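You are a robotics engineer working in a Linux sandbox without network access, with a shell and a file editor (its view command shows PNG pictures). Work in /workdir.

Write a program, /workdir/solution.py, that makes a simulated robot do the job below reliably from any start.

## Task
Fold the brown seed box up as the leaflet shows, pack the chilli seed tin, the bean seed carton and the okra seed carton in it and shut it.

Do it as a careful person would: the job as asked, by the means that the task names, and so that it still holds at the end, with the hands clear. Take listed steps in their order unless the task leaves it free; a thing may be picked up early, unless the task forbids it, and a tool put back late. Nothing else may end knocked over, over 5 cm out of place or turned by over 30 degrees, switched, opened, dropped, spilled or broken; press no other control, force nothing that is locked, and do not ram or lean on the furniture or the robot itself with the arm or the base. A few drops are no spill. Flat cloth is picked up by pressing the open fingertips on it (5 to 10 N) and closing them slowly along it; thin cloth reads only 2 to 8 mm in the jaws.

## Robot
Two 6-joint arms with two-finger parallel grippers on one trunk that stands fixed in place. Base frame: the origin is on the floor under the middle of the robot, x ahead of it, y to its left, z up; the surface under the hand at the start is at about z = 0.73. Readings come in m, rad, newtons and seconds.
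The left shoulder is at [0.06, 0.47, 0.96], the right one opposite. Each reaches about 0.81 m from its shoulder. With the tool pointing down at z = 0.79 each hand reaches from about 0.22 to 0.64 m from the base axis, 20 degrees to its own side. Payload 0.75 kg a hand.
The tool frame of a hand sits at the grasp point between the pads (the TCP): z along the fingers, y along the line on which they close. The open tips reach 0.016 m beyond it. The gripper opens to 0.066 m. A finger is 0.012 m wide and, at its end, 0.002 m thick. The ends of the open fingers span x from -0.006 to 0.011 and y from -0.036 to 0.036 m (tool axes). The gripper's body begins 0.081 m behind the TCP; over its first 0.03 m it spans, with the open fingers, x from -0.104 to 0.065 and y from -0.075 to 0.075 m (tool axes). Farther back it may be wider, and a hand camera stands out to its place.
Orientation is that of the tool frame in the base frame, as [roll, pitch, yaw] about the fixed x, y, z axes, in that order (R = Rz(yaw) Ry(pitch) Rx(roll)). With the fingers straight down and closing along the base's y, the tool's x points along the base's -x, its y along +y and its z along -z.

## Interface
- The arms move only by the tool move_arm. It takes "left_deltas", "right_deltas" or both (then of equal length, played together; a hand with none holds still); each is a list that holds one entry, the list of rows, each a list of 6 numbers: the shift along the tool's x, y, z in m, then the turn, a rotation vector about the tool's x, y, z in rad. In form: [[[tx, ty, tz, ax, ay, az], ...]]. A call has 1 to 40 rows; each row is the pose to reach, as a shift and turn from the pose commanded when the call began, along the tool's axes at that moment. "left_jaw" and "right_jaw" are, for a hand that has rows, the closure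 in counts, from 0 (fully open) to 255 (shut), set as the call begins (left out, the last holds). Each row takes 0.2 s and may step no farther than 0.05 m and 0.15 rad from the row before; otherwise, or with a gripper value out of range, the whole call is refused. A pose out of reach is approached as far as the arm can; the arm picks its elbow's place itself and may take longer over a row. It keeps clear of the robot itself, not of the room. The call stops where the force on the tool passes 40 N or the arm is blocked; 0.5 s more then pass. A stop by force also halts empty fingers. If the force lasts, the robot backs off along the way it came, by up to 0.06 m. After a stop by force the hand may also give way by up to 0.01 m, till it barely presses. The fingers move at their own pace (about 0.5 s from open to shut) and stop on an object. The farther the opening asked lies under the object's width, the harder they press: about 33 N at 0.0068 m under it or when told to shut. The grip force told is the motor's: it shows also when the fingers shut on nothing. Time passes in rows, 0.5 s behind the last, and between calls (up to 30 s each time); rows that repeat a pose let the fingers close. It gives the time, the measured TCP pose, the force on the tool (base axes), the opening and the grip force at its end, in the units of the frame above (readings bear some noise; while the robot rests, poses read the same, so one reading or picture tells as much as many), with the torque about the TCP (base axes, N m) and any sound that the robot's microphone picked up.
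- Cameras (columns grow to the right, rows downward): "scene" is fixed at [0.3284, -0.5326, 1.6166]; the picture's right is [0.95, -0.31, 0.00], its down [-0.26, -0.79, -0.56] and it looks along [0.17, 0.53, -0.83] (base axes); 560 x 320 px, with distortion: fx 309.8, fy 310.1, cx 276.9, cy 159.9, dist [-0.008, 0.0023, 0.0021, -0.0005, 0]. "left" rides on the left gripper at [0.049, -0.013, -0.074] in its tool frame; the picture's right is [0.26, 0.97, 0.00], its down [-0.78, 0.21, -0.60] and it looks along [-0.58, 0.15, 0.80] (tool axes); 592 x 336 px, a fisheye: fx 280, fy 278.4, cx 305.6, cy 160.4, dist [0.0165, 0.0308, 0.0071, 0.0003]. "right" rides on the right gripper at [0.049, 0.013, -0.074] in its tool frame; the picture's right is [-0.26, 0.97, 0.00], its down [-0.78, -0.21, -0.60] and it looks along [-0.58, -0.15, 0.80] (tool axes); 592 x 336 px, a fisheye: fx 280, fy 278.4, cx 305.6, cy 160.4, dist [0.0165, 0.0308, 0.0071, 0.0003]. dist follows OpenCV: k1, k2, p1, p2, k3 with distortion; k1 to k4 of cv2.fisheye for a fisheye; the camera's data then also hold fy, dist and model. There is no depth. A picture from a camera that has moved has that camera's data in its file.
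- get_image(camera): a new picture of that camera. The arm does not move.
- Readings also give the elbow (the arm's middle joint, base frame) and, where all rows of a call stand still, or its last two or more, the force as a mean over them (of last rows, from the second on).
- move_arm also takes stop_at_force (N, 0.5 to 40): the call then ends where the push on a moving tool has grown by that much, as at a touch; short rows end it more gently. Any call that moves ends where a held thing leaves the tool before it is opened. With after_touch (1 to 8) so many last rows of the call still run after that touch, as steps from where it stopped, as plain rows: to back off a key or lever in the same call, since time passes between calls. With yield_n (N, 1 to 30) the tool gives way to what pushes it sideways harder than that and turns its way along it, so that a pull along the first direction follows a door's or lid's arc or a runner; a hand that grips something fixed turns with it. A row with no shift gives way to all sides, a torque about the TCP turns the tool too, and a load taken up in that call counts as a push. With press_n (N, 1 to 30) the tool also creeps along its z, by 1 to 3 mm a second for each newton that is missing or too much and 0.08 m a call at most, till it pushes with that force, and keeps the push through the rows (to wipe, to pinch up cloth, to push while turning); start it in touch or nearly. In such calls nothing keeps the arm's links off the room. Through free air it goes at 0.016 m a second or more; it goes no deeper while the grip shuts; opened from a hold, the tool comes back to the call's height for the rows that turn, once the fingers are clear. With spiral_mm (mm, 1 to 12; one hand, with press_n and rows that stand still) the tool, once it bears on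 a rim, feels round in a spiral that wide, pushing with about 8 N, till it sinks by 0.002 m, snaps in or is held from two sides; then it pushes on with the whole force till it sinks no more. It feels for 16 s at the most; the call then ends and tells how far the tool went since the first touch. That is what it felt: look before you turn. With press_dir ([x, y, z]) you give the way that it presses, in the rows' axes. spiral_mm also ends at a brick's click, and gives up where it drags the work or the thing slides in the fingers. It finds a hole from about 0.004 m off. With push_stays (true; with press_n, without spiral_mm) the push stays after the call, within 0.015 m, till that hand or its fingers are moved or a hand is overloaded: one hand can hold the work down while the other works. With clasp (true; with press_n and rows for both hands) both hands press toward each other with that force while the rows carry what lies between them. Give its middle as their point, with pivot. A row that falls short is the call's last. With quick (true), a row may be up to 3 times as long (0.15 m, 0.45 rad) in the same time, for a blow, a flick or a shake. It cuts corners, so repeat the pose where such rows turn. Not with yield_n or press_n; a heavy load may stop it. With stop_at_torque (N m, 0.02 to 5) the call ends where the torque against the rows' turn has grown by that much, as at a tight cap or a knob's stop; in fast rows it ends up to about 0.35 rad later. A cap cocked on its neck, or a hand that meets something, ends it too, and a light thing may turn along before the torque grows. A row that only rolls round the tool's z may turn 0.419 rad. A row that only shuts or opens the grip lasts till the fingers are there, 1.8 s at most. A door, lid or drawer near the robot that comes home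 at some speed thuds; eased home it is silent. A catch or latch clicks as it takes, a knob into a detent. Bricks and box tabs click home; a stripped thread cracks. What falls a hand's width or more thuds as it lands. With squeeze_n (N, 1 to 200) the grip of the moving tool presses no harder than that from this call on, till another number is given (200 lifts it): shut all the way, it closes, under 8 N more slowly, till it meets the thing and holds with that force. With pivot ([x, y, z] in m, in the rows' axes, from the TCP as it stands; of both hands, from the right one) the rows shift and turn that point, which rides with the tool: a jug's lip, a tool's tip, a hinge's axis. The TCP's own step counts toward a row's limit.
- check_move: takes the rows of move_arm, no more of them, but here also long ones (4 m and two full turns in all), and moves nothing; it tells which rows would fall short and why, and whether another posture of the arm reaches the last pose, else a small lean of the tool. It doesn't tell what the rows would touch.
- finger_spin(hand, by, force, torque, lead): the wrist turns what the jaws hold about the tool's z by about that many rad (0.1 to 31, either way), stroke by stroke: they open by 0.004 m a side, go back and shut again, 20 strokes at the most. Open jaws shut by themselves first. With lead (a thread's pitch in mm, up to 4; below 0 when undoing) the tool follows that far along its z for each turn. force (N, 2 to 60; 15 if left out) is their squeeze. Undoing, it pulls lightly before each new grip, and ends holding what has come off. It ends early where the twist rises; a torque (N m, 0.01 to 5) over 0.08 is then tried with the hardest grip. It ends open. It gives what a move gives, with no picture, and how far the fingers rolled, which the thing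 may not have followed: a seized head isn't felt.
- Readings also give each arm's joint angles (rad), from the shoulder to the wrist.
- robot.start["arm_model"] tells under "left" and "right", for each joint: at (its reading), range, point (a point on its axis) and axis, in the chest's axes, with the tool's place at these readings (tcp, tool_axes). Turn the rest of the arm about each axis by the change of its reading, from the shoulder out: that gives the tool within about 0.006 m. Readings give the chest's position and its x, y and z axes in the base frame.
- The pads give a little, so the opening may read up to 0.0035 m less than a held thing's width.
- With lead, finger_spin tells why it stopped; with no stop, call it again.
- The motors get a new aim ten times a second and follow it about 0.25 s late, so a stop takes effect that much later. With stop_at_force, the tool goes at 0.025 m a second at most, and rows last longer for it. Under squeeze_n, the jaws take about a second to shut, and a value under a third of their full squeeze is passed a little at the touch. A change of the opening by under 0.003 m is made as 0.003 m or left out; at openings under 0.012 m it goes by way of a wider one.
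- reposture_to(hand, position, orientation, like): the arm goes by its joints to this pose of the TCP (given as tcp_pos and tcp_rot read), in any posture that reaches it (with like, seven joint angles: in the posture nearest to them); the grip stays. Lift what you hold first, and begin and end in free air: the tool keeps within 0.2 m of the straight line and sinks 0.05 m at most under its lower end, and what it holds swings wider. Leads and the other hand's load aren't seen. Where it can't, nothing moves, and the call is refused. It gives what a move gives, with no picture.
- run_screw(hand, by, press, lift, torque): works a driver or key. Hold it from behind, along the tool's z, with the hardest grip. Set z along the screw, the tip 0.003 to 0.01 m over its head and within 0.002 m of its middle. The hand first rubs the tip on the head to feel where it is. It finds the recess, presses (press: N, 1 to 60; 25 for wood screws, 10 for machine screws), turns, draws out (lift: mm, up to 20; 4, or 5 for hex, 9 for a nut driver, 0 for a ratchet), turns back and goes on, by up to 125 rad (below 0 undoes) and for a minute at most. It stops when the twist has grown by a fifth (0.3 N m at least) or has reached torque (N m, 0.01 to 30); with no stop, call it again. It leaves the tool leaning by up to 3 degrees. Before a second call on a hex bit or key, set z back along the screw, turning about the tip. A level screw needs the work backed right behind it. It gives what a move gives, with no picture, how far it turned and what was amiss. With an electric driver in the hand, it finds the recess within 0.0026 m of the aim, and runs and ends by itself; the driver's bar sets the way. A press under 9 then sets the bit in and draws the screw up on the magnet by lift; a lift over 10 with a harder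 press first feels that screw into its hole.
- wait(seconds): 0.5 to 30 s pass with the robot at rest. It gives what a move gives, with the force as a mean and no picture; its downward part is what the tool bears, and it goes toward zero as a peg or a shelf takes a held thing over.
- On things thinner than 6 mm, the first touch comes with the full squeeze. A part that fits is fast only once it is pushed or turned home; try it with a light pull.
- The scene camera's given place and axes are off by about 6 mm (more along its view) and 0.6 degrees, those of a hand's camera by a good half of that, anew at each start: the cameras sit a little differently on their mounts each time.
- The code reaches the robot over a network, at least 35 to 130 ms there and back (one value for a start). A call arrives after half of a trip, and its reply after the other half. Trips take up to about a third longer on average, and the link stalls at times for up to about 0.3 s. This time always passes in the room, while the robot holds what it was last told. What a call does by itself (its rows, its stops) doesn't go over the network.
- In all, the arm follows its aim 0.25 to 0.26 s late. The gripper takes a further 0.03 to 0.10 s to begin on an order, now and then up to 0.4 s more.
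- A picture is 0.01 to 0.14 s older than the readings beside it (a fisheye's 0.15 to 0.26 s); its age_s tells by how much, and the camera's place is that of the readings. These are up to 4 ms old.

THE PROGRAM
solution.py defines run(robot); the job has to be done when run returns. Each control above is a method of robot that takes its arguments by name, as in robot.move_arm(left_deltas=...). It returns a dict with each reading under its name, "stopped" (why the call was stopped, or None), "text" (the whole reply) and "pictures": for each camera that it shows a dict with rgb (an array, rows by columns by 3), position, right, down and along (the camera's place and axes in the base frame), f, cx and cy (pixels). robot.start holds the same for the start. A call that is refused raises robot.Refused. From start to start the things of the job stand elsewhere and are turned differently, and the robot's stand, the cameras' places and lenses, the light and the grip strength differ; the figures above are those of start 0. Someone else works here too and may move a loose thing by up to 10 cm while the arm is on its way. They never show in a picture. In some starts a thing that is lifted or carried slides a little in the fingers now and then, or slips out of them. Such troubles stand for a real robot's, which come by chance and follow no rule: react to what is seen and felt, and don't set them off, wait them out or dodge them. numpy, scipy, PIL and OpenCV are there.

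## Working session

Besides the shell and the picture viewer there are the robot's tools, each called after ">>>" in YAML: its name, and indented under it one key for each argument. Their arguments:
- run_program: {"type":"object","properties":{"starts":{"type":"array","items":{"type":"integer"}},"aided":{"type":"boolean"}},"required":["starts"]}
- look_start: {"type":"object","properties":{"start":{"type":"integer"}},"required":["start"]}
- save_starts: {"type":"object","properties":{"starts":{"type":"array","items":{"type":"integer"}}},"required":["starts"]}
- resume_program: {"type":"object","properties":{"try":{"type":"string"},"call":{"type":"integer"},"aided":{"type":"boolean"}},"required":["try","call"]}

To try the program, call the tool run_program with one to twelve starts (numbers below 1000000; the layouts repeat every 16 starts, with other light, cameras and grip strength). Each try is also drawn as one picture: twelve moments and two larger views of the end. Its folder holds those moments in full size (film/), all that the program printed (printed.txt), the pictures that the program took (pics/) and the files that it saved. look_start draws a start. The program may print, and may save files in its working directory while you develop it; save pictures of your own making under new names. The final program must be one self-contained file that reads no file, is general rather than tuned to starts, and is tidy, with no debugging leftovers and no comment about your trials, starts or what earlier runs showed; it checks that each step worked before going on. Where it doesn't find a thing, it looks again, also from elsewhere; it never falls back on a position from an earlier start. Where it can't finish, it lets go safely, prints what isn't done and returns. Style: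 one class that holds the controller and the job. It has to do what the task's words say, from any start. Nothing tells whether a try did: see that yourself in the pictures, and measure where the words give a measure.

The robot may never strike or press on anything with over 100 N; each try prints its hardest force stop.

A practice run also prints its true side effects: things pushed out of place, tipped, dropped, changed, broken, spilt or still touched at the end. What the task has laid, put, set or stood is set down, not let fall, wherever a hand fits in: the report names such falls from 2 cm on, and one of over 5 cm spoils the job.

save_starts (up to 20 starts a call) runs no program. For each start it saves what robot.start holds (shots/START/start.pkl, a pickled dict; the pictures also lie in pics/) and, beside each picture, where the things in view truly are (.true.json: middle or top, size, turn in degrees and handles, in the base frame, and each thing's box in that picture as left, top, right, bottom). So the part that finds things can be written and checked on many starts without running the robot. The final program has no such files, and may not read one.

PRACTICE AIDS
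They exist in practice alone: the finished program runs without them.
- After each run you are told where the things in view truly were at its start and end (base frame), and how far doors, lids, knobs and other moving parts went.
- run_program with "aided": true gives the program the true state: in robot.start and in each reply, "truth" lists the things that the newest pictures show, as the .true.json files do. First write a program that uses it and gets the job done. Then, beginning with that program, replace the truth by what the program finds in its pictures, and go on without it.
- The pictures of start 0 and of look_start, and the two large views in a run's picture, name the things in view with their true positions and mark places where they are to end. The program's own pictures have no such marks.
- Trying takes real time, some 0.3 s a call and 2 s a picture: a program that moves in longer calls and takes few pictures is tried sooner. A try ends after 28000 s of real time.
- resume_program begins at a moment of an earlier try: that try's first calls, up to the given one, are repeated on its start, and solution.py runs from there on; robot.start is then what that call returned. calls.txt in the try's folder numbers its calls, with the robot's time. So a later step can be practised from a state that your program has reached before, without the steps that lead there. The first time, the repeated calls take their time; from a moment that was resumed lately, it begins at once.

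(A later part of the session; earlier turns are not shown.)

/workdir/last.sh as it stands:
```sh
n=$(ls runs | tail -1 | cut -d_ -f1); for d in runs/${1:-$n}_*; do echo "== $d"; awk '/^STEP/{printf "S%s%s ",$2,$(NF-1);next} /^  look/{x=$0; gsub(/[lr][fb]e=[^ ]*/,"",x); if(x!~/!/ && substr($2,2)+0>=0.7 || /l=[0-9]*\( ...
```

>>> run_program:
  starts: [326,328,330,331,332,323]
  aided: true

```text
start 326: the program ran to its end; ended at 1055 s after 417 calls; force stops 0; side effects: none; picture: runs/076_start326/film.png
truly, at the start (base frame, m): brown seed box middle [0.451, 0.059, 0.731], turned -164.0 degrees; chilli seed tin middle [0.521, 0.326, 0.74], turned -115.0 degrees; brown seed box inside top [0.452, 0.057, 0.733], turned -164.0 degrees; bean seed carton middle [0.461, -0.313, 0.74], turned -104.0 degrees; okra seed carton middle [0.557, -0.276, 0.74], turned -87.0 degrees; brown seed box right front ear middle [0.313, 0.12, 0.731], turned to -0.0 degrees (shut 90.0, open 0.0); brown seed box right lid wing middle [0.404, -0.152, 0.731], turned to 0.0 degrees (shut 90.0, open 0.0); brown seed box front wall middle [0.425, 0.151, 0.731], turned to -0.0 degrees (shut 90.0, open 0.0); brown seed box wall top middle [0.417, 0.177, 0.731], turned to -0.0 degrees (shut 90.0, open 0.0); brown seed box right side middle [0.341, 0.026, 0.731], turned to 0.0 degrees (shut 90.0, open 0.0); brown seed box right back ear middle [0.368, -0.065, 0.731], turned to 0.0 degrees (shut 90.0, open 0.0); brown seed box inner wall middle [0.409, 0.203, 0.731], turned to 0.0 degrees (shut 90.0, open 0.0); brown seed box lid middle [0.504, -0.12, 0.731], turned to -0.0 degrees (shut 90.0, open 0.0); brown seed box back wall middle [0.478, -0.033, 0.731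], turned to -0.0 degrees (shut 90.0, open 0.0); brown seed box left front ear middle [0.535, 0.185, 0.731], turned to -0.0 degrees (shut 90.0, open 0.0); brown seed box lid flap middle [0.528, -0.202, 0.731], turned to -0.0 degrees (shut 90.0, open 0.0)
truly, at the end (base frame, m): brown seed box wall top middle [0.387, 0.152, 0.78], turned to 81.0 degrees (shut 90.0, open 0.0); brown seed box back wall middle [0.385, 0.011, 0.756], turned to 87.5 degrees (shut 90.0, open 0.0); brown seed box front wall middle [0.387, 0.155, 0.756], turned to 89.6 degrees (shut 90.0, open 0.0); brown seed box inner wall middle [0.387, 0.149, 0.757], turned to 99.4 degrees (shut 90.0, open 0.0); brown seed box lid flap middle [0.387, 0.144, 0.755], turned to 83.6 degrees (shut 90.0, open 0.0); brown seed box lid middle [0.386, 0.076, 0.777], turned to 94.5 degrees (shut 90.0, open 0.0); brown seed box left side middle [0.477, 0.082, 0.756], turned to 90.2 degrees (shut 90.0, open 0.0); brown seed box right side middle [0.294, 0.085, 0.756], turned to 89.6 degrees (shut 90.0, open 0.0)
truly, parts that move: brown seed box right front ear turns from 90 (shut) to 0 (open) degrees: -0 at the start, -30.9 to 148.5 on the way, 89.6 at the end; brown seed box right lid wing turns from 90 (shut) to 0 (open) degrees: 0 at the start, 0 to 168.9 on the way, 97 at the end; brown seed box front wall turns from 90 (shut) to 0 (open) degrees: -0 at the start, -7.3 to 90.4 on the way, 89.6 at the end; brown seed box wall top turns from 90 (shut) to 0 (open) degrees: -0 at the start, -0 to 98.3 on the way, 81 at the end; brown seed box right side turns from 90 (shut) to 0 (open) degrees: 0 at the start, 0 to 149 on the way, 89.6 at the end; brown seed box right back ear turns from 90 (shut) to 0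 (open) degrees: 0 at the start, -31.5 to 140.6 on the way, 89.5 at the end; brown seed box inner wall turns from 90 (shut) to 0 (open) degrees: 0 at the start, 0 to 110.2 on the way, 99.4 at the end; brown seed box lid turns from 90 (shut) to 0 (open) degrees: -0 at the start, -0 to 94.5 on the way, 94.5 at the end

start 328: the program ran to its end; ended at 1042 s after 406 calls; force stops 0; side effects: none; picture: runs/076_start328/film.png
truly, at the start (base frame, m): brown seed box middle [0.361, 0.052, 0.731], turned -176.0 degrees; chilli seed tin middle [0.417, 0.306, 0.74], turned -98.0 degrees; brown seed box inside top [0.362, 0.051, 0.733], turned -176.0 degrees; bean seed carton middle [0.369, -0.314, 0.74], turned -72.0 degrees; okra seed carton middle [0.454, -0.296, 0.74], turned -98.0 degrees; brown seed box front wall middle [0.354, 0.148, 0.731], turned to -0.0 degrees (shut 90.0, open 0.0); brown seed box wall top middle [0.352, 0.175, 0.731], turned to -0.0 degrees (shut 90.0, open 0.0); brown seed box inner wall middle [0.351, 0.202, 0.731], turned to 0.0 degrees (shut 90.0, open 0.0); brown seed box right side middle [0.246, 0.044, 0.731], turned to 0.0 degrees (shut 90.0, open 0.0); brown seed box right front ear middle [0.239, 0.141, 0.731], turned to -0.0 degrees (shut 90.0, open 0.0); brown seed box left side middle [0.477, 0.061, 0.731], turned to 0.0 degrees (shut 90.0, open 0.0); brown seed box left front ear middle [0.47, 0.158, 0.731], turned to -0.0 degrees (shut 90.0, open 0.0); brown seed box back wall middle [0.368, -0.043, 0.731], turned to -0.0 degrees (shut 90.0, open 0.0); brown seed box right back ear middle [0.253, -0.051, 0.731], turned to 0.0 degrees (shut 90.0, open 0.0); brown seed box left back ear middle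 [0.484, -0.034, 0.731], turned to 0.0 degrees (shut 90.0, open 0.0); brown seed box lid flap middle [0.381, -0.219, 0.731], turned to -0.0 degrees (shut 90.0, open 0.0)
truly, at the end (base frame, m): brown seed box wall top middle [0.4, 0.146, 0.78], turned to 82.3 degrees (shut 90.0, open 0.0); brown seed box front wall middle [0.4, 0.149, 0.756], turned to 89.5 degrees (shut 90.0, open 0.0); brown seed box inner wall middle [0.4, 0.143, 0.757], turned to 98.2 degrees (shut 90.0, open 0.0); brown seed box back wall middle [0.397, 0.005, 0.756], turned to 87.5 degrees (shut 90.0, open 0.0); brown seed box lid flap middle [0.4, 0.138, 0.756], turned to 83.9 degrees (shut 90.0, open 0.0); brown seed box lid middle [0.398, 0.07, 0.777], turned to 94.3 degrees (shut 90.0, open 0.0); brown seed box left side middle [0.49, 0.076, 0.756], turned to 89.8 degrees (shut 90.0, open 0.0); brown seed box right side middle [0.307, 0.079, 0.756], turned to 89.7 degrees (shut 90.0, open 0.0); box leaflet middle [0.823, 0.134, 0.867], turned -79.0 degrees
truly, parts that move: brown seed box front wall turns from 90 (shut) to 0 (open) degrees: -0 at the start, -0 to 90.1 on the way, 89.5 at the end; brown seed box wall top turns from 90 (shut) to 0 (open) degrees: -0 at the start, -0 to 96.5 on the way, 82.3 at the end; brown seed box inner wall turns from 90 (shut) to 0 (open) degrees: 0 at the start, 0 to 110.1 on the way, 98.2 at the end; brown seed box right side turns from 90 (shut) to 0 (open) degrees: 0 at the start, 0 to 149.5 on the way, 89.7 at the end; brown seed box right front ear turns from 90 (shut) to 0 (open) degrees: -0 at the start, -33.1 to 148.5 on the way, 89.6 at the end; brown seed box left side turns from 90 (shut) to 0 (open) degrees: 0 at the start, 0 to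 149 on the way, 89.8 at the end; brown seed box left front ear turns from 90 (shut) to 0 (open) degrees: -0 at the start, -30.7 to 148.3 on the way, 89.6 at the end; brown seed box back wall turns from 90 (shut) to 0 (open) degrees: -0 at the start, -2.7 to 90.5 on the way, 87.5 at the end

start 330: the program ran to its end; ended at 1034 s after 412 calls; force stops 0; side effects: none; picture: runs/076_start330/film.png
truly, at the start (base frame, m): brown seed box middle [0.445, 0.115, 0.731], turned 171.0 degrees; chilli seed tin middle [0.392, 0.349, 0.74], turned -96.0 degrees; brown seed box inside top [0.445, 0.113, 0.733], turned 171.0 degrees; bean seed carton middle [0.367, -0.229, 0.74], turned -99.0 degrees; okra seed carton middle [0.464, -0.248, 0.74], turned -125.0 degrees; brown seed box inner wall middle [0.47, 0.263, 0.731], turned to 0.0 degrees (shut 90.0, open 0.0); brown seed box wall top middle [0.465, 0.236, 0.731], turned to -0.0 degrees (shut 90.0, open 0.0); brown seed box right front ear middle [0.347, 0.23, 0.731], turned to -0.0 degrees (shut 90.0, open 0.0); brown seed box front wall middle [0.461, 0.209, 0.731], turned to -0.0 degrees (shut 90.0, open 0.0); brown seed box right lid wing middle [0.31, -0.055, 0.731], turned to 0.0 degrees (shut 90.0, open 0.0); brown seed box lid flap middle [0.4, -0.154, 0.731], turned to -0.0 degrees (shut 90.0, open 0.0); brown seed box lid middle [0.414, -0.069, 0.731], turned to -0.0 degrees (shut 90.0, open 0.0); brown seed box right side middle [0.331, 0.134, 0.731], turned to 0.0 degrees (shut 90.0, open 0.0); brown seed box right back ear middle [0.315, 0.04, 0.731], turned to 0.0 degrees (shut 90.0, open 0.0); brown seed box back wall middle [0.429, 0.02, 0.731], turned to -0.0 degrees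 (shut 90.0, open 0.0); brown seed box left front ear middle [0.575, 0.192, 0.731], turned to -0.0 degrees (shut 90.0, open 0.0)
truly, at the end (base frame, m): brown seed box inside top [0.393, 0.079, 0.733], turned 179.0 degrees; brown seed box wall top middle [0.394, 0.149, 0.78], turned to 82.8 degrees (shut 90.0, open 0.0); brown seed box front wall middle [0.394, 0.152, 0.756], turned to 89.5 degrees (shut 90.0, open 0.0); brown seed box back wall middle [0.392, 0.008, 0.756], turned to 87.6 degrees (shut 90.0, open 0.0); brown seed box inner wall middle [0.394, 0.146, 0.757], turned to 97.7 degrees (shut 90.0, open 0.0); brown seed box lid flap middle [0.394, 0.141, 0.753], turned to 82.9 degrees (shut 90.0, open 0.0); brown seed box lid middle [0.393, 0.073, 0.776], turned to 95.2 degrees (shut 90.0, open 0.0); brown seed box left side middle [0.484, 0.079, 0.756], turned to 89.7 degrees (shut 90.0, open 0.0); brown seed box right side middle [0.301, 0.081, 0.756], turned to 89.7 degrees (shut 90.0, open 0.0); box leaflet middle [0.821, 0.116, 0.867], turned -77.0 degrees
truly, parts that move: brown seed box inner wall turns from 90 (shut) to 0 (open) degrees: 0 at the start, 0 to 110 on the way, 97.7 at the end; brown seed box wall top turns from 90 (shut) to 0 (open) degrees: -0 at the start, -0 to 97.6 on the way, 82.8 at the end; brown seed box right front ear turns from 90 (shut) to 0 (open) degrees: -0 at the start, -33.2 to 148.1 on the way, 89.6 at the end; brown seed box front wall turns from 90 (shut) to 0 (open) degrees: -0 at the start, -0 to 90 on the way, 89.5 at the end; brown seed box right lid wing turns from 90 (shut) to 0 (open) degrees: 0 at the start, 0 to 171.1 on the way, 98.1 at the end; brown seed box lid flap turns from 90 (shut) to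 0 (open) degrees: -0 at the start, -0 to 93.9 on the way, 82.9 at the end; brown seed box lid turns from 90 (shut) to 0 (open) degrees: -0 at the start, -0 to 95.2 on the way, 95.2 at the end; brown seed box right side turns from 90 (shut) to 0 (open) degrees: 0 at the start, 0 to 149.5 on the way, 89.7 at the end

start 331: the program ran to its end; ended at 1009 s after 406 calls; force stops 0; side effects: none; picture: runs/076_start331/film.png
truly, at the start (base frame, m): brown seed box middle [0.39, 0.075, 0.731], turned -42.0 degrees; chilli seed tin middle [0.386, 0.357, 0.74], turned -93.0 degrees; brown seed box inside top [0.391, 0.077, 0.733], turned -42.0 degrees; bean seed carton middle [0.342, -0.287, 0.74], turned -85.0 degrees; okra seed carton middle [0.464, -0.242, 0.74], turned -129.0 degrees; brown seed box left side middle [0.304, 0.152, 0.731], turned to 0.0 degrees (shut 90.0, open 0.0); brown seed box left back ear middle [0.367, 0.223, 0.731], turned to 0.0 degrees (shut 90.0, open 0.0); brown seed box left front ear middle [0.239, 0.08, 0.731], turned to -0.0 degrees (shut 90.0, open 0.0); brown seed box right front ear middle [0.411, -0.074, 0.731], turned to -0.0 degrees (shut 90.0, open 0.0); brown seed box inner wall middle [0.29, -0.037, 0.731], turned to 0.0 degrees (shut 90.0, open 0.0); brown seed box back wall middle [0.454, 0.147, 0.731], turned to -0.0 degrees (shut 90.0, open 0.0); brown seed box wall top middle [0.308, -0.016, 0.731], turned to -0.0 degrees (shut 90.0, open 0.0); brown seed box front wall middle [0.326, 0.004, 0.731], turned to -0.0 degrees (shut 90.0, open 0.0); brown seed box left lid wing middle [0.438, 0.286, 0.731], turned to 0.0 degrees (shut 90.0, open 0.0); brown seed box lid middle [0.514,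 0.214, 0.731], turned to -0.0 degrees (shut 90.0, open 0.0); brown seed box right side middle [0.476, -0.002, 0.731], turned to 0.0 degrees (shut 90.0, open 0.0)
truly, at the end (base frame, m): brown seed box wall top middle [0.396, 0.149, 0.78], turned to 83.3 degrees (shut 90.0, open 0.0); brown seed box back wall middle [0.394, 0.007, 0.756], turned to 87.5 degrees (shut 90.0, open 0.0); brown seed box front wall middle [0.396, 0.152, 0.756], turned to 89.5 degrees (shut 90.0, open 0.0); brown seed box inner wall middle [0.396, 0.145, 0.757], turned to 97.2 degrees (shut 90.0, open 0.0); brown seed box lid flap middle [0.396, 0.141, 0.755], turned to 83.7 degrees (shut 90.0, open 0.0); brown seed box lid middle [0.395, 0.073, 0.777], turned to 94.4 degrees (shut 90.0, open 0.0); brown seed box left side middle [0.486, 0.079, 0.756], turned to 89.8 degrees (shut 90.0, open 0.0); brown seed box right side middle [0.303, 0.082, 0.756], turned to 89.8 degrees (shut 90.0, open 0.0); box leaflet middle [0.818, 0.196, 0.867], turned -89.0 degrees
truly, parts that move: brown seed box left side turns from 90 (shut) to 0 (open) degrees: 0 at the start, 0 to 150.1 on the way, 89.8 at the end; brown seed box left back ear turns from 90 (shut) to 0 (open) degrees: 0 at the start, -36.4 to 147.7 on the way, 89.4 at the end; brown seed box left front ear turns from 90 (shut) to 0 (open) degrees: -0 at the start, -35.8 to 148.3 on the way, 89.6 at the end; brown seed box right front ear turns from 90 (shut) to 0 (open) degrees: -0 at the start, -28.1 to 148.1 on the way, 89.6 at the end; brown seed box inner wall turns from 90 (shut) to 0 (open) degrees: 0 at the start, 0 to 109.1 on the way, 97.2 at the end; brown seed box back wall turns from 90 (shut) to 0 (open) degrees: -0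 at the start, -2.6 to 90.5 on the way, 87.5 at the end; brown seed box wall top turns from 90 (shut) to 0 (open) degrees: -0 at the start, -0 to 97.1 on the way, 83.3 at the end; brown seed box front wall turns from 90 (shut) to 0 (open) degrees: -0 at the start, -0 to 90 on the way, 89.5 at the end

start 332: the program ran to its end; ended at 1023 s after 404 calls; force stops 0; side effects: none; picture: runs/076_start332/film.png
truly, at the start (base frame, m): brown seed box middle [0.419, 0.026, 0.731], turned -164.0 degrees; chilli seed tin middle [0.462, 0.335, 0.74], turned -90.0 degrees; brown seed box inside top [0.419, 0.024, 0.733], turned -164.0 degrees; bean seed carton middle [0.406, -0.325, 0.74], turned -103.0 degrees; okra seed carton middle [0.496, -0.334, 0.74], turned -91.0 degrees; brown seed box right lid wing middle [0.37, -0.185, 0.731], turned to 0.0 degrees (shut 90.0, open 0.0); brown seed box front wall middle [0.393, 0.118, 0.731], turned to -0.0 degrees (shut 90.0, open 0.0); brown seed box right front ear middle [0.281, 0.088, 0.731], turned to -0.0 degrees (shut 90.0, open 0.0); brown seed box right side middle [0.308, -0.006, 0.731], turned to 0.0 degrees (shut 90.0, open 0.0); brown seed box wall top middle [0.385, 0.145, 0.731], turned to -0.0 degrees (shut 90.0, open 0.0); brown seed box right back ear middle [0.334, -0.097, 0.731], turned to 0.0 degrees (shut 90.0, open 0.0); brown seed box lid middle [0.47, -0.153, 0.731], turned to -0.0 degrees (shut 90.0, open 0.0); brown seed box inner wall middle [0.378, 0.17, 0.731], turned to 0.0 degrees (shut 90.0, open 0.0); brown seed box lid flap middle [0.493, -0.236, 0.731], turned to -0.0 degrees (shut 90.0, open 0.0); brown seed box back wall middle [0.445, -0.066, 0.731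], turned to -0.0 degrees (shut 90.0, open 0.0); brown seed box left front ear middle [0.503, 0.151, 0.731], turned to -0.0 degrees (shut 90.0, open 0.0)
truly, at the end (base frame, m): brown seed box inside top [0.388, 0.079, 0.733], turned 178.0 degrees; brown seed box wall top middle [0.39, 0.149, 0.78], turned to 81.7 degrees (shut 90.0, open 0.0); brown seed box back wall middle [0.386, 0.008, 0.756], turned to 87.5 degrees (shut 90.0, open 0.0); brown seed box front wall middle [0.39, 0.153, 0.756], turned to 89.5 degrees (shut 90.0, open 0.0); brown seed box inner wall middle [0.39, 0.146, 0.757], turned to 98.1 degrees (shut 90.0, open 0.0); brown seed box lid flap middle [0.39, 0.141, 0.755], turned to 84.1 degrees (shut 90.0, open 0.0); brown seed box lid middle [0.388, 0.074, 0.777], turned to 94.7 degrees (shut 90.0, open 0.0); brown seed box left side middle [0.48, 0.078, 0.756], turned to 89.9 degrees (shut 90.0, open 0.0); brown seed box right side middle [0.297, 0.084, 0.756], turned to 89.8 degrees (shut 90.0, open 0.0); plug holder middle [0.4, 0.16, 0.585], turned -90.0 degrees
truly, parts that move: brown seed box right lid wing turns from 90 (shut) to 0 (open) degrees: 0 at the start, 0 to 170.8 on the way, 98.1 at the end; brown seed box front wall turns from 90 (shut) to 0 (open) degrees: -0 at the start, -0 to 90.3 on the way, 89.5 at the end; brown seed box right front ear turns from 90 (shut) to 0 (open) degrees: -0 at the start, -31.7 to 148.3 on the way, 89.6 at the end; brown seed box right side turns from 90 (shut) to 0 (open) degrees: 0 at the start, 0 to 149.1 on the way, 89.8 at the end; brown seed box wall top turns from 90 (shut) to 0 (open) degrees: -0 at the start, -0.1 to 97.7 on the way, 81.7 at the end; brown seed box right back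 ear turns from 90 (shut) to 0 (open) degrees: 0 at the start, -32.3 to 146.9 on the way, 89.4 at the end; brown seed box lid turns from 90 (shut) to 0 (open) degrees: -0 at the start, -0.1 to 94.7 on the way, 94.7 at the end; brown seed box inner wall turns from 90 (shut) to 0 (open) degrees: 0 at the start, 0 to 110 on the way, 98.1 at the end

start 323: the program ran to its end; ended at 1218 s after 468 calls; force stops 0; side effects: none; picture: runs/076_start323/film.png
truly, at the start (base frame, m): brown seed box middle [0.348, 0.059, 0.731], turned -46.0 degrees; chilli seed tin middle [0.336, 0.298, 0.74], turned -112.0 degrees; brown seed box inside top [0.349, 0.06, 0.733], turned -46.0 degrees; bean seed carton middle [0.29, -0.266, 0.74], turned -103.0 degrees; okra seed carton middle [0.384, -0.312, 0.74], turned -104.0 degrees; brown seed box right front ear middle [0.358, -0.092, 0.731], turned to -0.0 degrees (shut 90.0, open 0.0); brown seed box left side middle [0.267, 0.142, 0.731], turned to 0.0 degrees (shut 90.0, open 0.0); brown seed box left back ear middle [0.336, 0.208, 0.731], turned to 0.0 degrees (shut 90.0, open 0.0); brown seed box back wall middle [0.416, 0.126, 0.731], turned to -0.0 degrees (shut 90.0, open 0.0); brown seed box right side middle [0.428, -0.024, 0.731], turned to 0.0 degrees (shut 90.0, open 0.0); brown seed box front wall middle [0.279, -0.008, 0.731], turned to -0.0 degrees (shut 90.0, open 0.0); brown seed box left front ear middle [0.197, 0.074, 0.731], turned to -0.0 degrees (shut 90.0, open 0.0); brown seed box inner wall middle [0.24, -0.045, 0.731], turned to 0.0 degrees (shut 90.0, open 0.0); brown seed box wall top middle [0.259, -0.027, 0.731], turned to -0.0 degrees (shut 90.0, open 0.0); brown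 seed box left lid wing middle [0.41, 0.266, 0.731], turned to 0.0 degrees (shut 90.0, open 0.0); brown seed box lid middle [0.481, 0.189, 0.731], turned to -0.0 degrees (shut 90.0, open 0.0)
truly, at the end (base frame, m): brown seed box middle [0.426, 0.056, 0.731], turned -179.0 degrees; chilli seed tin middle [0.462, 0.028, 0.743], turned 173.0 degrees; brown seed box inside top [0.426, 0.055, 0.733], turned -179.0 degrees; bean seed carton middle [0.39, 0.056, 0.743], turned 91.0 degrees; okra seed carton middle [0.468, 0.081, 0.743], turned -179.0 degrees; brown seed box lid flap middle [0.428, -0.019, 0.913], turned to -49.0 degrees (shut 90.0, open 0.0); brown seed box lid middle [0.428, -0.027, 0.833], turned to 55.0 degrees (shut 90.0, open 0.0); brown seed box right lid wing middle [0.342, -0.011, 0.831], turned to 93.6 degrees (shut 90.0, open 0.0); brown seed box wall top middle [0.424, 0.125, 0.78], turned to 80.0 degrees (shut 90.0, open 0.0); brown seed box left lid wing middle [0.515, -0.006, 0.831], turned to 87.8 degrees (shut 90.0, open 0.0); brown seed box front wall middle [0.424, 0.128, 0.756], turned to 89.5 degrees (shut 90.0, open 0.0); brown seed box right back ear middle [0.363, -0.015, 0.756], turned to 86.7 degrees (shut 90.0, open 0.0); brown seed box inner wall middle [0.424, 0.121, 0.757], turned to 99.0 degrees (shut 90.0, open 0.0); brown seed box back wall middle [0.428, -0.03, 0.75], turned to 51.2 degrees (shut 90.0, open 0.0); brown seed box left back ear middle [0.492, -0.012, 0.756], turned to 87.0 degrees (shut 90.0, open 0.0); brown seed box right side middle [0.334, 0.054, 0.756], turned to 89.5 degrees (shut 90.0, open 0.0)
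truly, parts that move: brown seed box right front ear turns from 90 (shut) to 0 (open) degrees: -0 at the start, -27.2 to 148 on the way, 89.6 at the end; brown seed box left side turns from 90 (shut) to 0 (open) degrees: 0 at the start, 0 to 150.6 on the way, 89.9 at the end; brown seed box left back ear turns from 90 (shut) to 0 (open) degrees: 0 at the start, -38.2 to 148 on the way, 87 at the end; brown seed box back wall turns from 90 (shut) to 0 (open) degrees: -0 at the start, -3.2 to 90.5 on the way, 51.2 at the end; brown seed box right side turns from 90 (shut) to 0 (open) degrees: 0 at the start, 0 to 147.6 on the way, 89.5 at the end; brown seed box front wall turns from 90 (shut) to 0 (open) degrees: -0 at the start, -0 to 90.5 on the way, 89.5 at the end; brown seed box left front ear turns from 90 (shut) to 0 (open) degrees: -0 at the start, -37.7 to 148.2 on the way, 89.6 at the end; brown seed box inner wall turns from 90 (shut) to 0 (open) degrees: 0 at the start, 0 to 109.4 on the way, 99 at the end
```

```bash
cd /workdir; sh last.sh
```

```text
== runs/076_start323
S0#0 
  cal q0.89 #18 [342.4  53.5 313.8] err [-5.6 -5.5 -0.2]
S1#18 
  cal q0.90 #56 [385.1  50.2 252.9] err [-6.9  1.2 -0.1]
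S2#56 S3#129 S4#185 S5#203 S6#240 S7#307 S8#330 S9#348 S10#363 S11#378 
  look28 q0.33 #407 [ 389.1   82.6 -181.4] err [-6.9  1.6 -0.4] bw=89(50)! l=71(55)! f=89(-3)! lw=90(92)
  look29 q0.34 #407 [ 389.3   82.6 -181.3] err [-6.7  1.6 -0.3] bw=28(50)! l=12(55)! f=49(-3)!
  look30 q0.78 #407 [ 391.1   82.2 -180.9] err [-4.9  1.2  0.1] bw=51(50) l=51(55) f=40(-3)!
  look31 q0.45 #427 [ 396.3   68.8 -180.6] err [-6.7  0.8 -0.6] bw=87(51)! l=89(55)! f=88(-38)!
  look32 q0.34 #427 [ 396.2   69.  -180.4] err [-6.8  1.  -0.4] bw=27(51)! l=22(55)! f=40(-38)!
  look33 q0.74 #427 [ 397.3   69.7 -180. ] err [-5.7  1.7 -0. ] bw=51(51) l=54(55) f=50(-38)! rw=92(94)
  look34 q0.51 #447 [ 410.8   64.8 -179.2] err [-5.2  0.8 -0.2] bw=88(50)! l=89(54)! f=87(-47)!
  look35 q0.36 #447 [ 410.7   64.9 -179.2] err [-5.3  0.9 -0.2] bw=27(50)! l=23(54)! f=51(-47)!
  look36 q0.84 #447 [ 410.9   65.3 -179.1] err [-5.1  1.3 -0.1] bw=51(50) l=55(54) f=46(-47)!
  look37 q0.45 #467 [ 420.5   57.6 -178.7] err [-5.5  1.6  0.3] bw=92(51)! l=87(55)! f=88(-49)! lw=88(88)
  look38 q0.36 #467 [ 420.2   57.6 -178.6] err [-5.8  1.6  0.4] bw=26(51)! l=19(55)! f=47(-49)!
  look39 q0.80 #467 [ 420.6   58.  -178.4] err [-5.4  2.   0.6] bw=51(51) l=56(55) f=44(-49)!
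Gave up, as shutting the lid did not work. Not done: shutting the box.
END 468 1218.0 fw=90 wt=80 iw=99 bw=51 l=55 f=-49 ls=90 lfe=90 lbe=87 lw=88 rs=90 rfe=90 rbe=87 rw=94
== runs/076_start326
S0#0 
  cal q0.99 #18 [449.9  61.1 196.2] err [-1.1  2.1  0.2]
S1#18 
  cal q0.93 #56 [386.8  42.9 252.7] err [-1.2  0.9 -0.3]
S2#56 S3#129 S4#185 S5#203 S6#238 S7#305 S8#328 
Letting go, as the okra seed carton is not in the fingers.
S9#358 S10#373 S11#388 
The box is folded, packed and shut.
END 417 1055.1 fw=90 wt=81 iw=99 bw=88 l=94 f=84 ls=90 lfe=90 lbe=89 lw=96 rs=90 rfe=90 rbe=90 rw=97
== runs/076_start328
S0#0 
  cal q0.93 #18 [358.   54.7 184.4] err [-3.   2.7  0.4]
S1#18 
  cal q0.81 #56 [382.7  46.8 250.6] err [-7.3  3.8  0.6]
S2#56 
  look8 q0.69 #129 [ 380.    27.6 -105.1] err [-6.   3.6 -0.1] ls=89(89) lfe=-15(-14) lbe=-14(-14) rs=89(89) rfe=-18(-16) rbe=-15(-16)
S3#129 
  look9 q0.68 #143 [ 378.3   25.5 -104.9] err [-5.7  3.5  0.1] ls=86(86) rfe=88(86)
S4#185 S5#203 S6#238 S7#305 S8#328 S9#347 S10#362 S11#377 
The box is folded, packed and shut.
END 406 1041.3 fw=90 wt=82 iw=98 bw=88 l=94 f=84 ls=90 lfe=90 lbe=89 lw=95 rs=90 rfe=90 rbe=89 rw=91
== runs/076_start330
S0#0 
  cal q0.97 #18 [441.7 115.5 170.4] err [-3.3  0.5 -0.6]
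S1#18 
  cal q0.85 #66 [384.7  50.  251.1] err [-4.3  3.   0.1]
S2#66 
  look9 q0.67 #139 [ 382.7   26.6 -104.2] err [-2.3  2.6 -0.2] ls=88(88) lfe=-14(-13) lbe=-13(-13) rs=89(89) rfe=-19(-16) rbe=-16(-16)
S3#139 
  look10 q0.68 #153 [ 381.3   24.5 -104.4] err [-2.7  2.5 -0.4] ls=84(85) rfe=89(86)
S4#195 S5#213 S6#248 S7#315 S8#338 S9#353 S10#368 S11#383 
The box is folded, packed and shut.
END 412 1034.2 fw=90 wt=83 iw=98 bw=88 l=95 f=83 ls=90 lfe=90 lbe=89 lw=94 rs=90 rfe=90 rbe=89 rw=98
== runs/076_start331
S0#0 
  cal q0.93 #18 [385.8  74.6 318. ] err [-4.2 -0.4  0. ]
S1#18 
  cal q0.81 #56 [382.7  43.4 251.6] err [-4.3  1.4  0.6]
S2#56 S3#129 S4#185 S5#203 S6#242 S7#309 S8#332 S9#347 S10#362 S11#377 
The box is folded, packed and shut.
END 406 1009.3 fw=90 wt=83 iw=97 bw=88 l=94 f=84 ls=90 lfe=90 lbe=89 lw=95 rs=90 rfe=90 rbe=89 rw=96
== runs/076_start332
S0#0 
  cal q0.99 #18 [423.7  30.  196. ] err [ 4.7  4.  -0. ]
S1#18 
  cal q0.92 #56 [383.9  41.8 253. ] err [ 2.9  1.8 -0. ]
S2#56 S3#129 S4#185 S5#203 S6#240 S7#307 S8#330 S9#345 S10#360 S11#375 
The box is folded, packed and shut.
END 404 1023.0 fw=90 wt=82 iw=98 bw=88 l=95 f=84 ls=90 lfe=90 lbe=89 lw=98 rs=90 rfe=90 rbe=89 rw=98
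```

```bash
cd /workdir && ls && wc -l src/*.py && cat mk.py && cat last.sh tr.sh
```

```text
all.py
cal0.py
ctl1.py
dev.py
dry.py
e1.py
ed.py
fits.pkl
geo.py
h1.py
kin0.py
last.sh
layouts.pkl
lib0.py
mk.py
mont.py
mounts.pkl
off.py
old
pics
reach.py
runs
shots
solution.py
src
start0
t1.py
t2.py
t3.py
t4.py
t5.py
t6.py
top.py
tr.sh
v
vis0.py
vis1.py
x.py
  277 src/p1.py
  255 src/p2.py
  228 src/p3.py
   99 src/p4.py
  121 src/p5.py
  216 src/p6.py
   99 src/p7.py
  143 src/p8.py
   28 src/p9.py
 1466 total
"""mk.py [final] [keep=runs/x/keepN.pkl] [last=N] [truth=1]"""
import sys,glob,pickle,zlib
src=''.join(open(f).read() for f in sorted(glob.glob('/workdir/src/p?.py')))
if 'final' not in sys.argv:
    o=dict(a.split('=') for a in sys.argv[1:]); k=o.pop('keep',None); K=open(k,'rb').read() if k else None
    if K: print('resume',k.split('/keep')[0],'call',pickle.loads(zlib.decompress(K))[1])
    x=o.pop('exp',None)
    src+=open('/workdir/dev.py').read()+(open(x).read()+'\nDev.run=exp\n' if x else '')+f'OPT={ {a:eval(b) for a,b in o.items()} }\nKEPT={K!r}\n'
open('/workdir/solution.py','w').write(src); compile(src,'s','exec')
n=$(ls runs | tail -1 | cut -d_ -f1); for d in runs/${1:-$n}_*; do echo "== $d"; awk '/^STEP/{printf "S%s%s ",$2,$(NF-1);next} /^  look/{x=$0; gsub(/[lr][fb]e=[^ ]*/,"",x); if(x!~/!/ && substr($2,2)+0>=0.7 || /l=[0-9]*\(9[345]\)/)next} /click/{next} {print "\n" $0}' $d/out.txt | sed 's/ (the readings are.*//; s/; the commanded pose.*//; s/a move was cut short: //; s/the force on the tool passed its limit at//' | grep -v '^$' | cut -c1-170; done
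# tr.sh dirglob from to
awk -v a=${2:-0} -v b=${3:-9999} '{n=substr($1,2)+0} n>=a&&n<=b' runs/$1*/trace.txt | grep -v " photograph \| rise \| pin " | cut -c1-170
```

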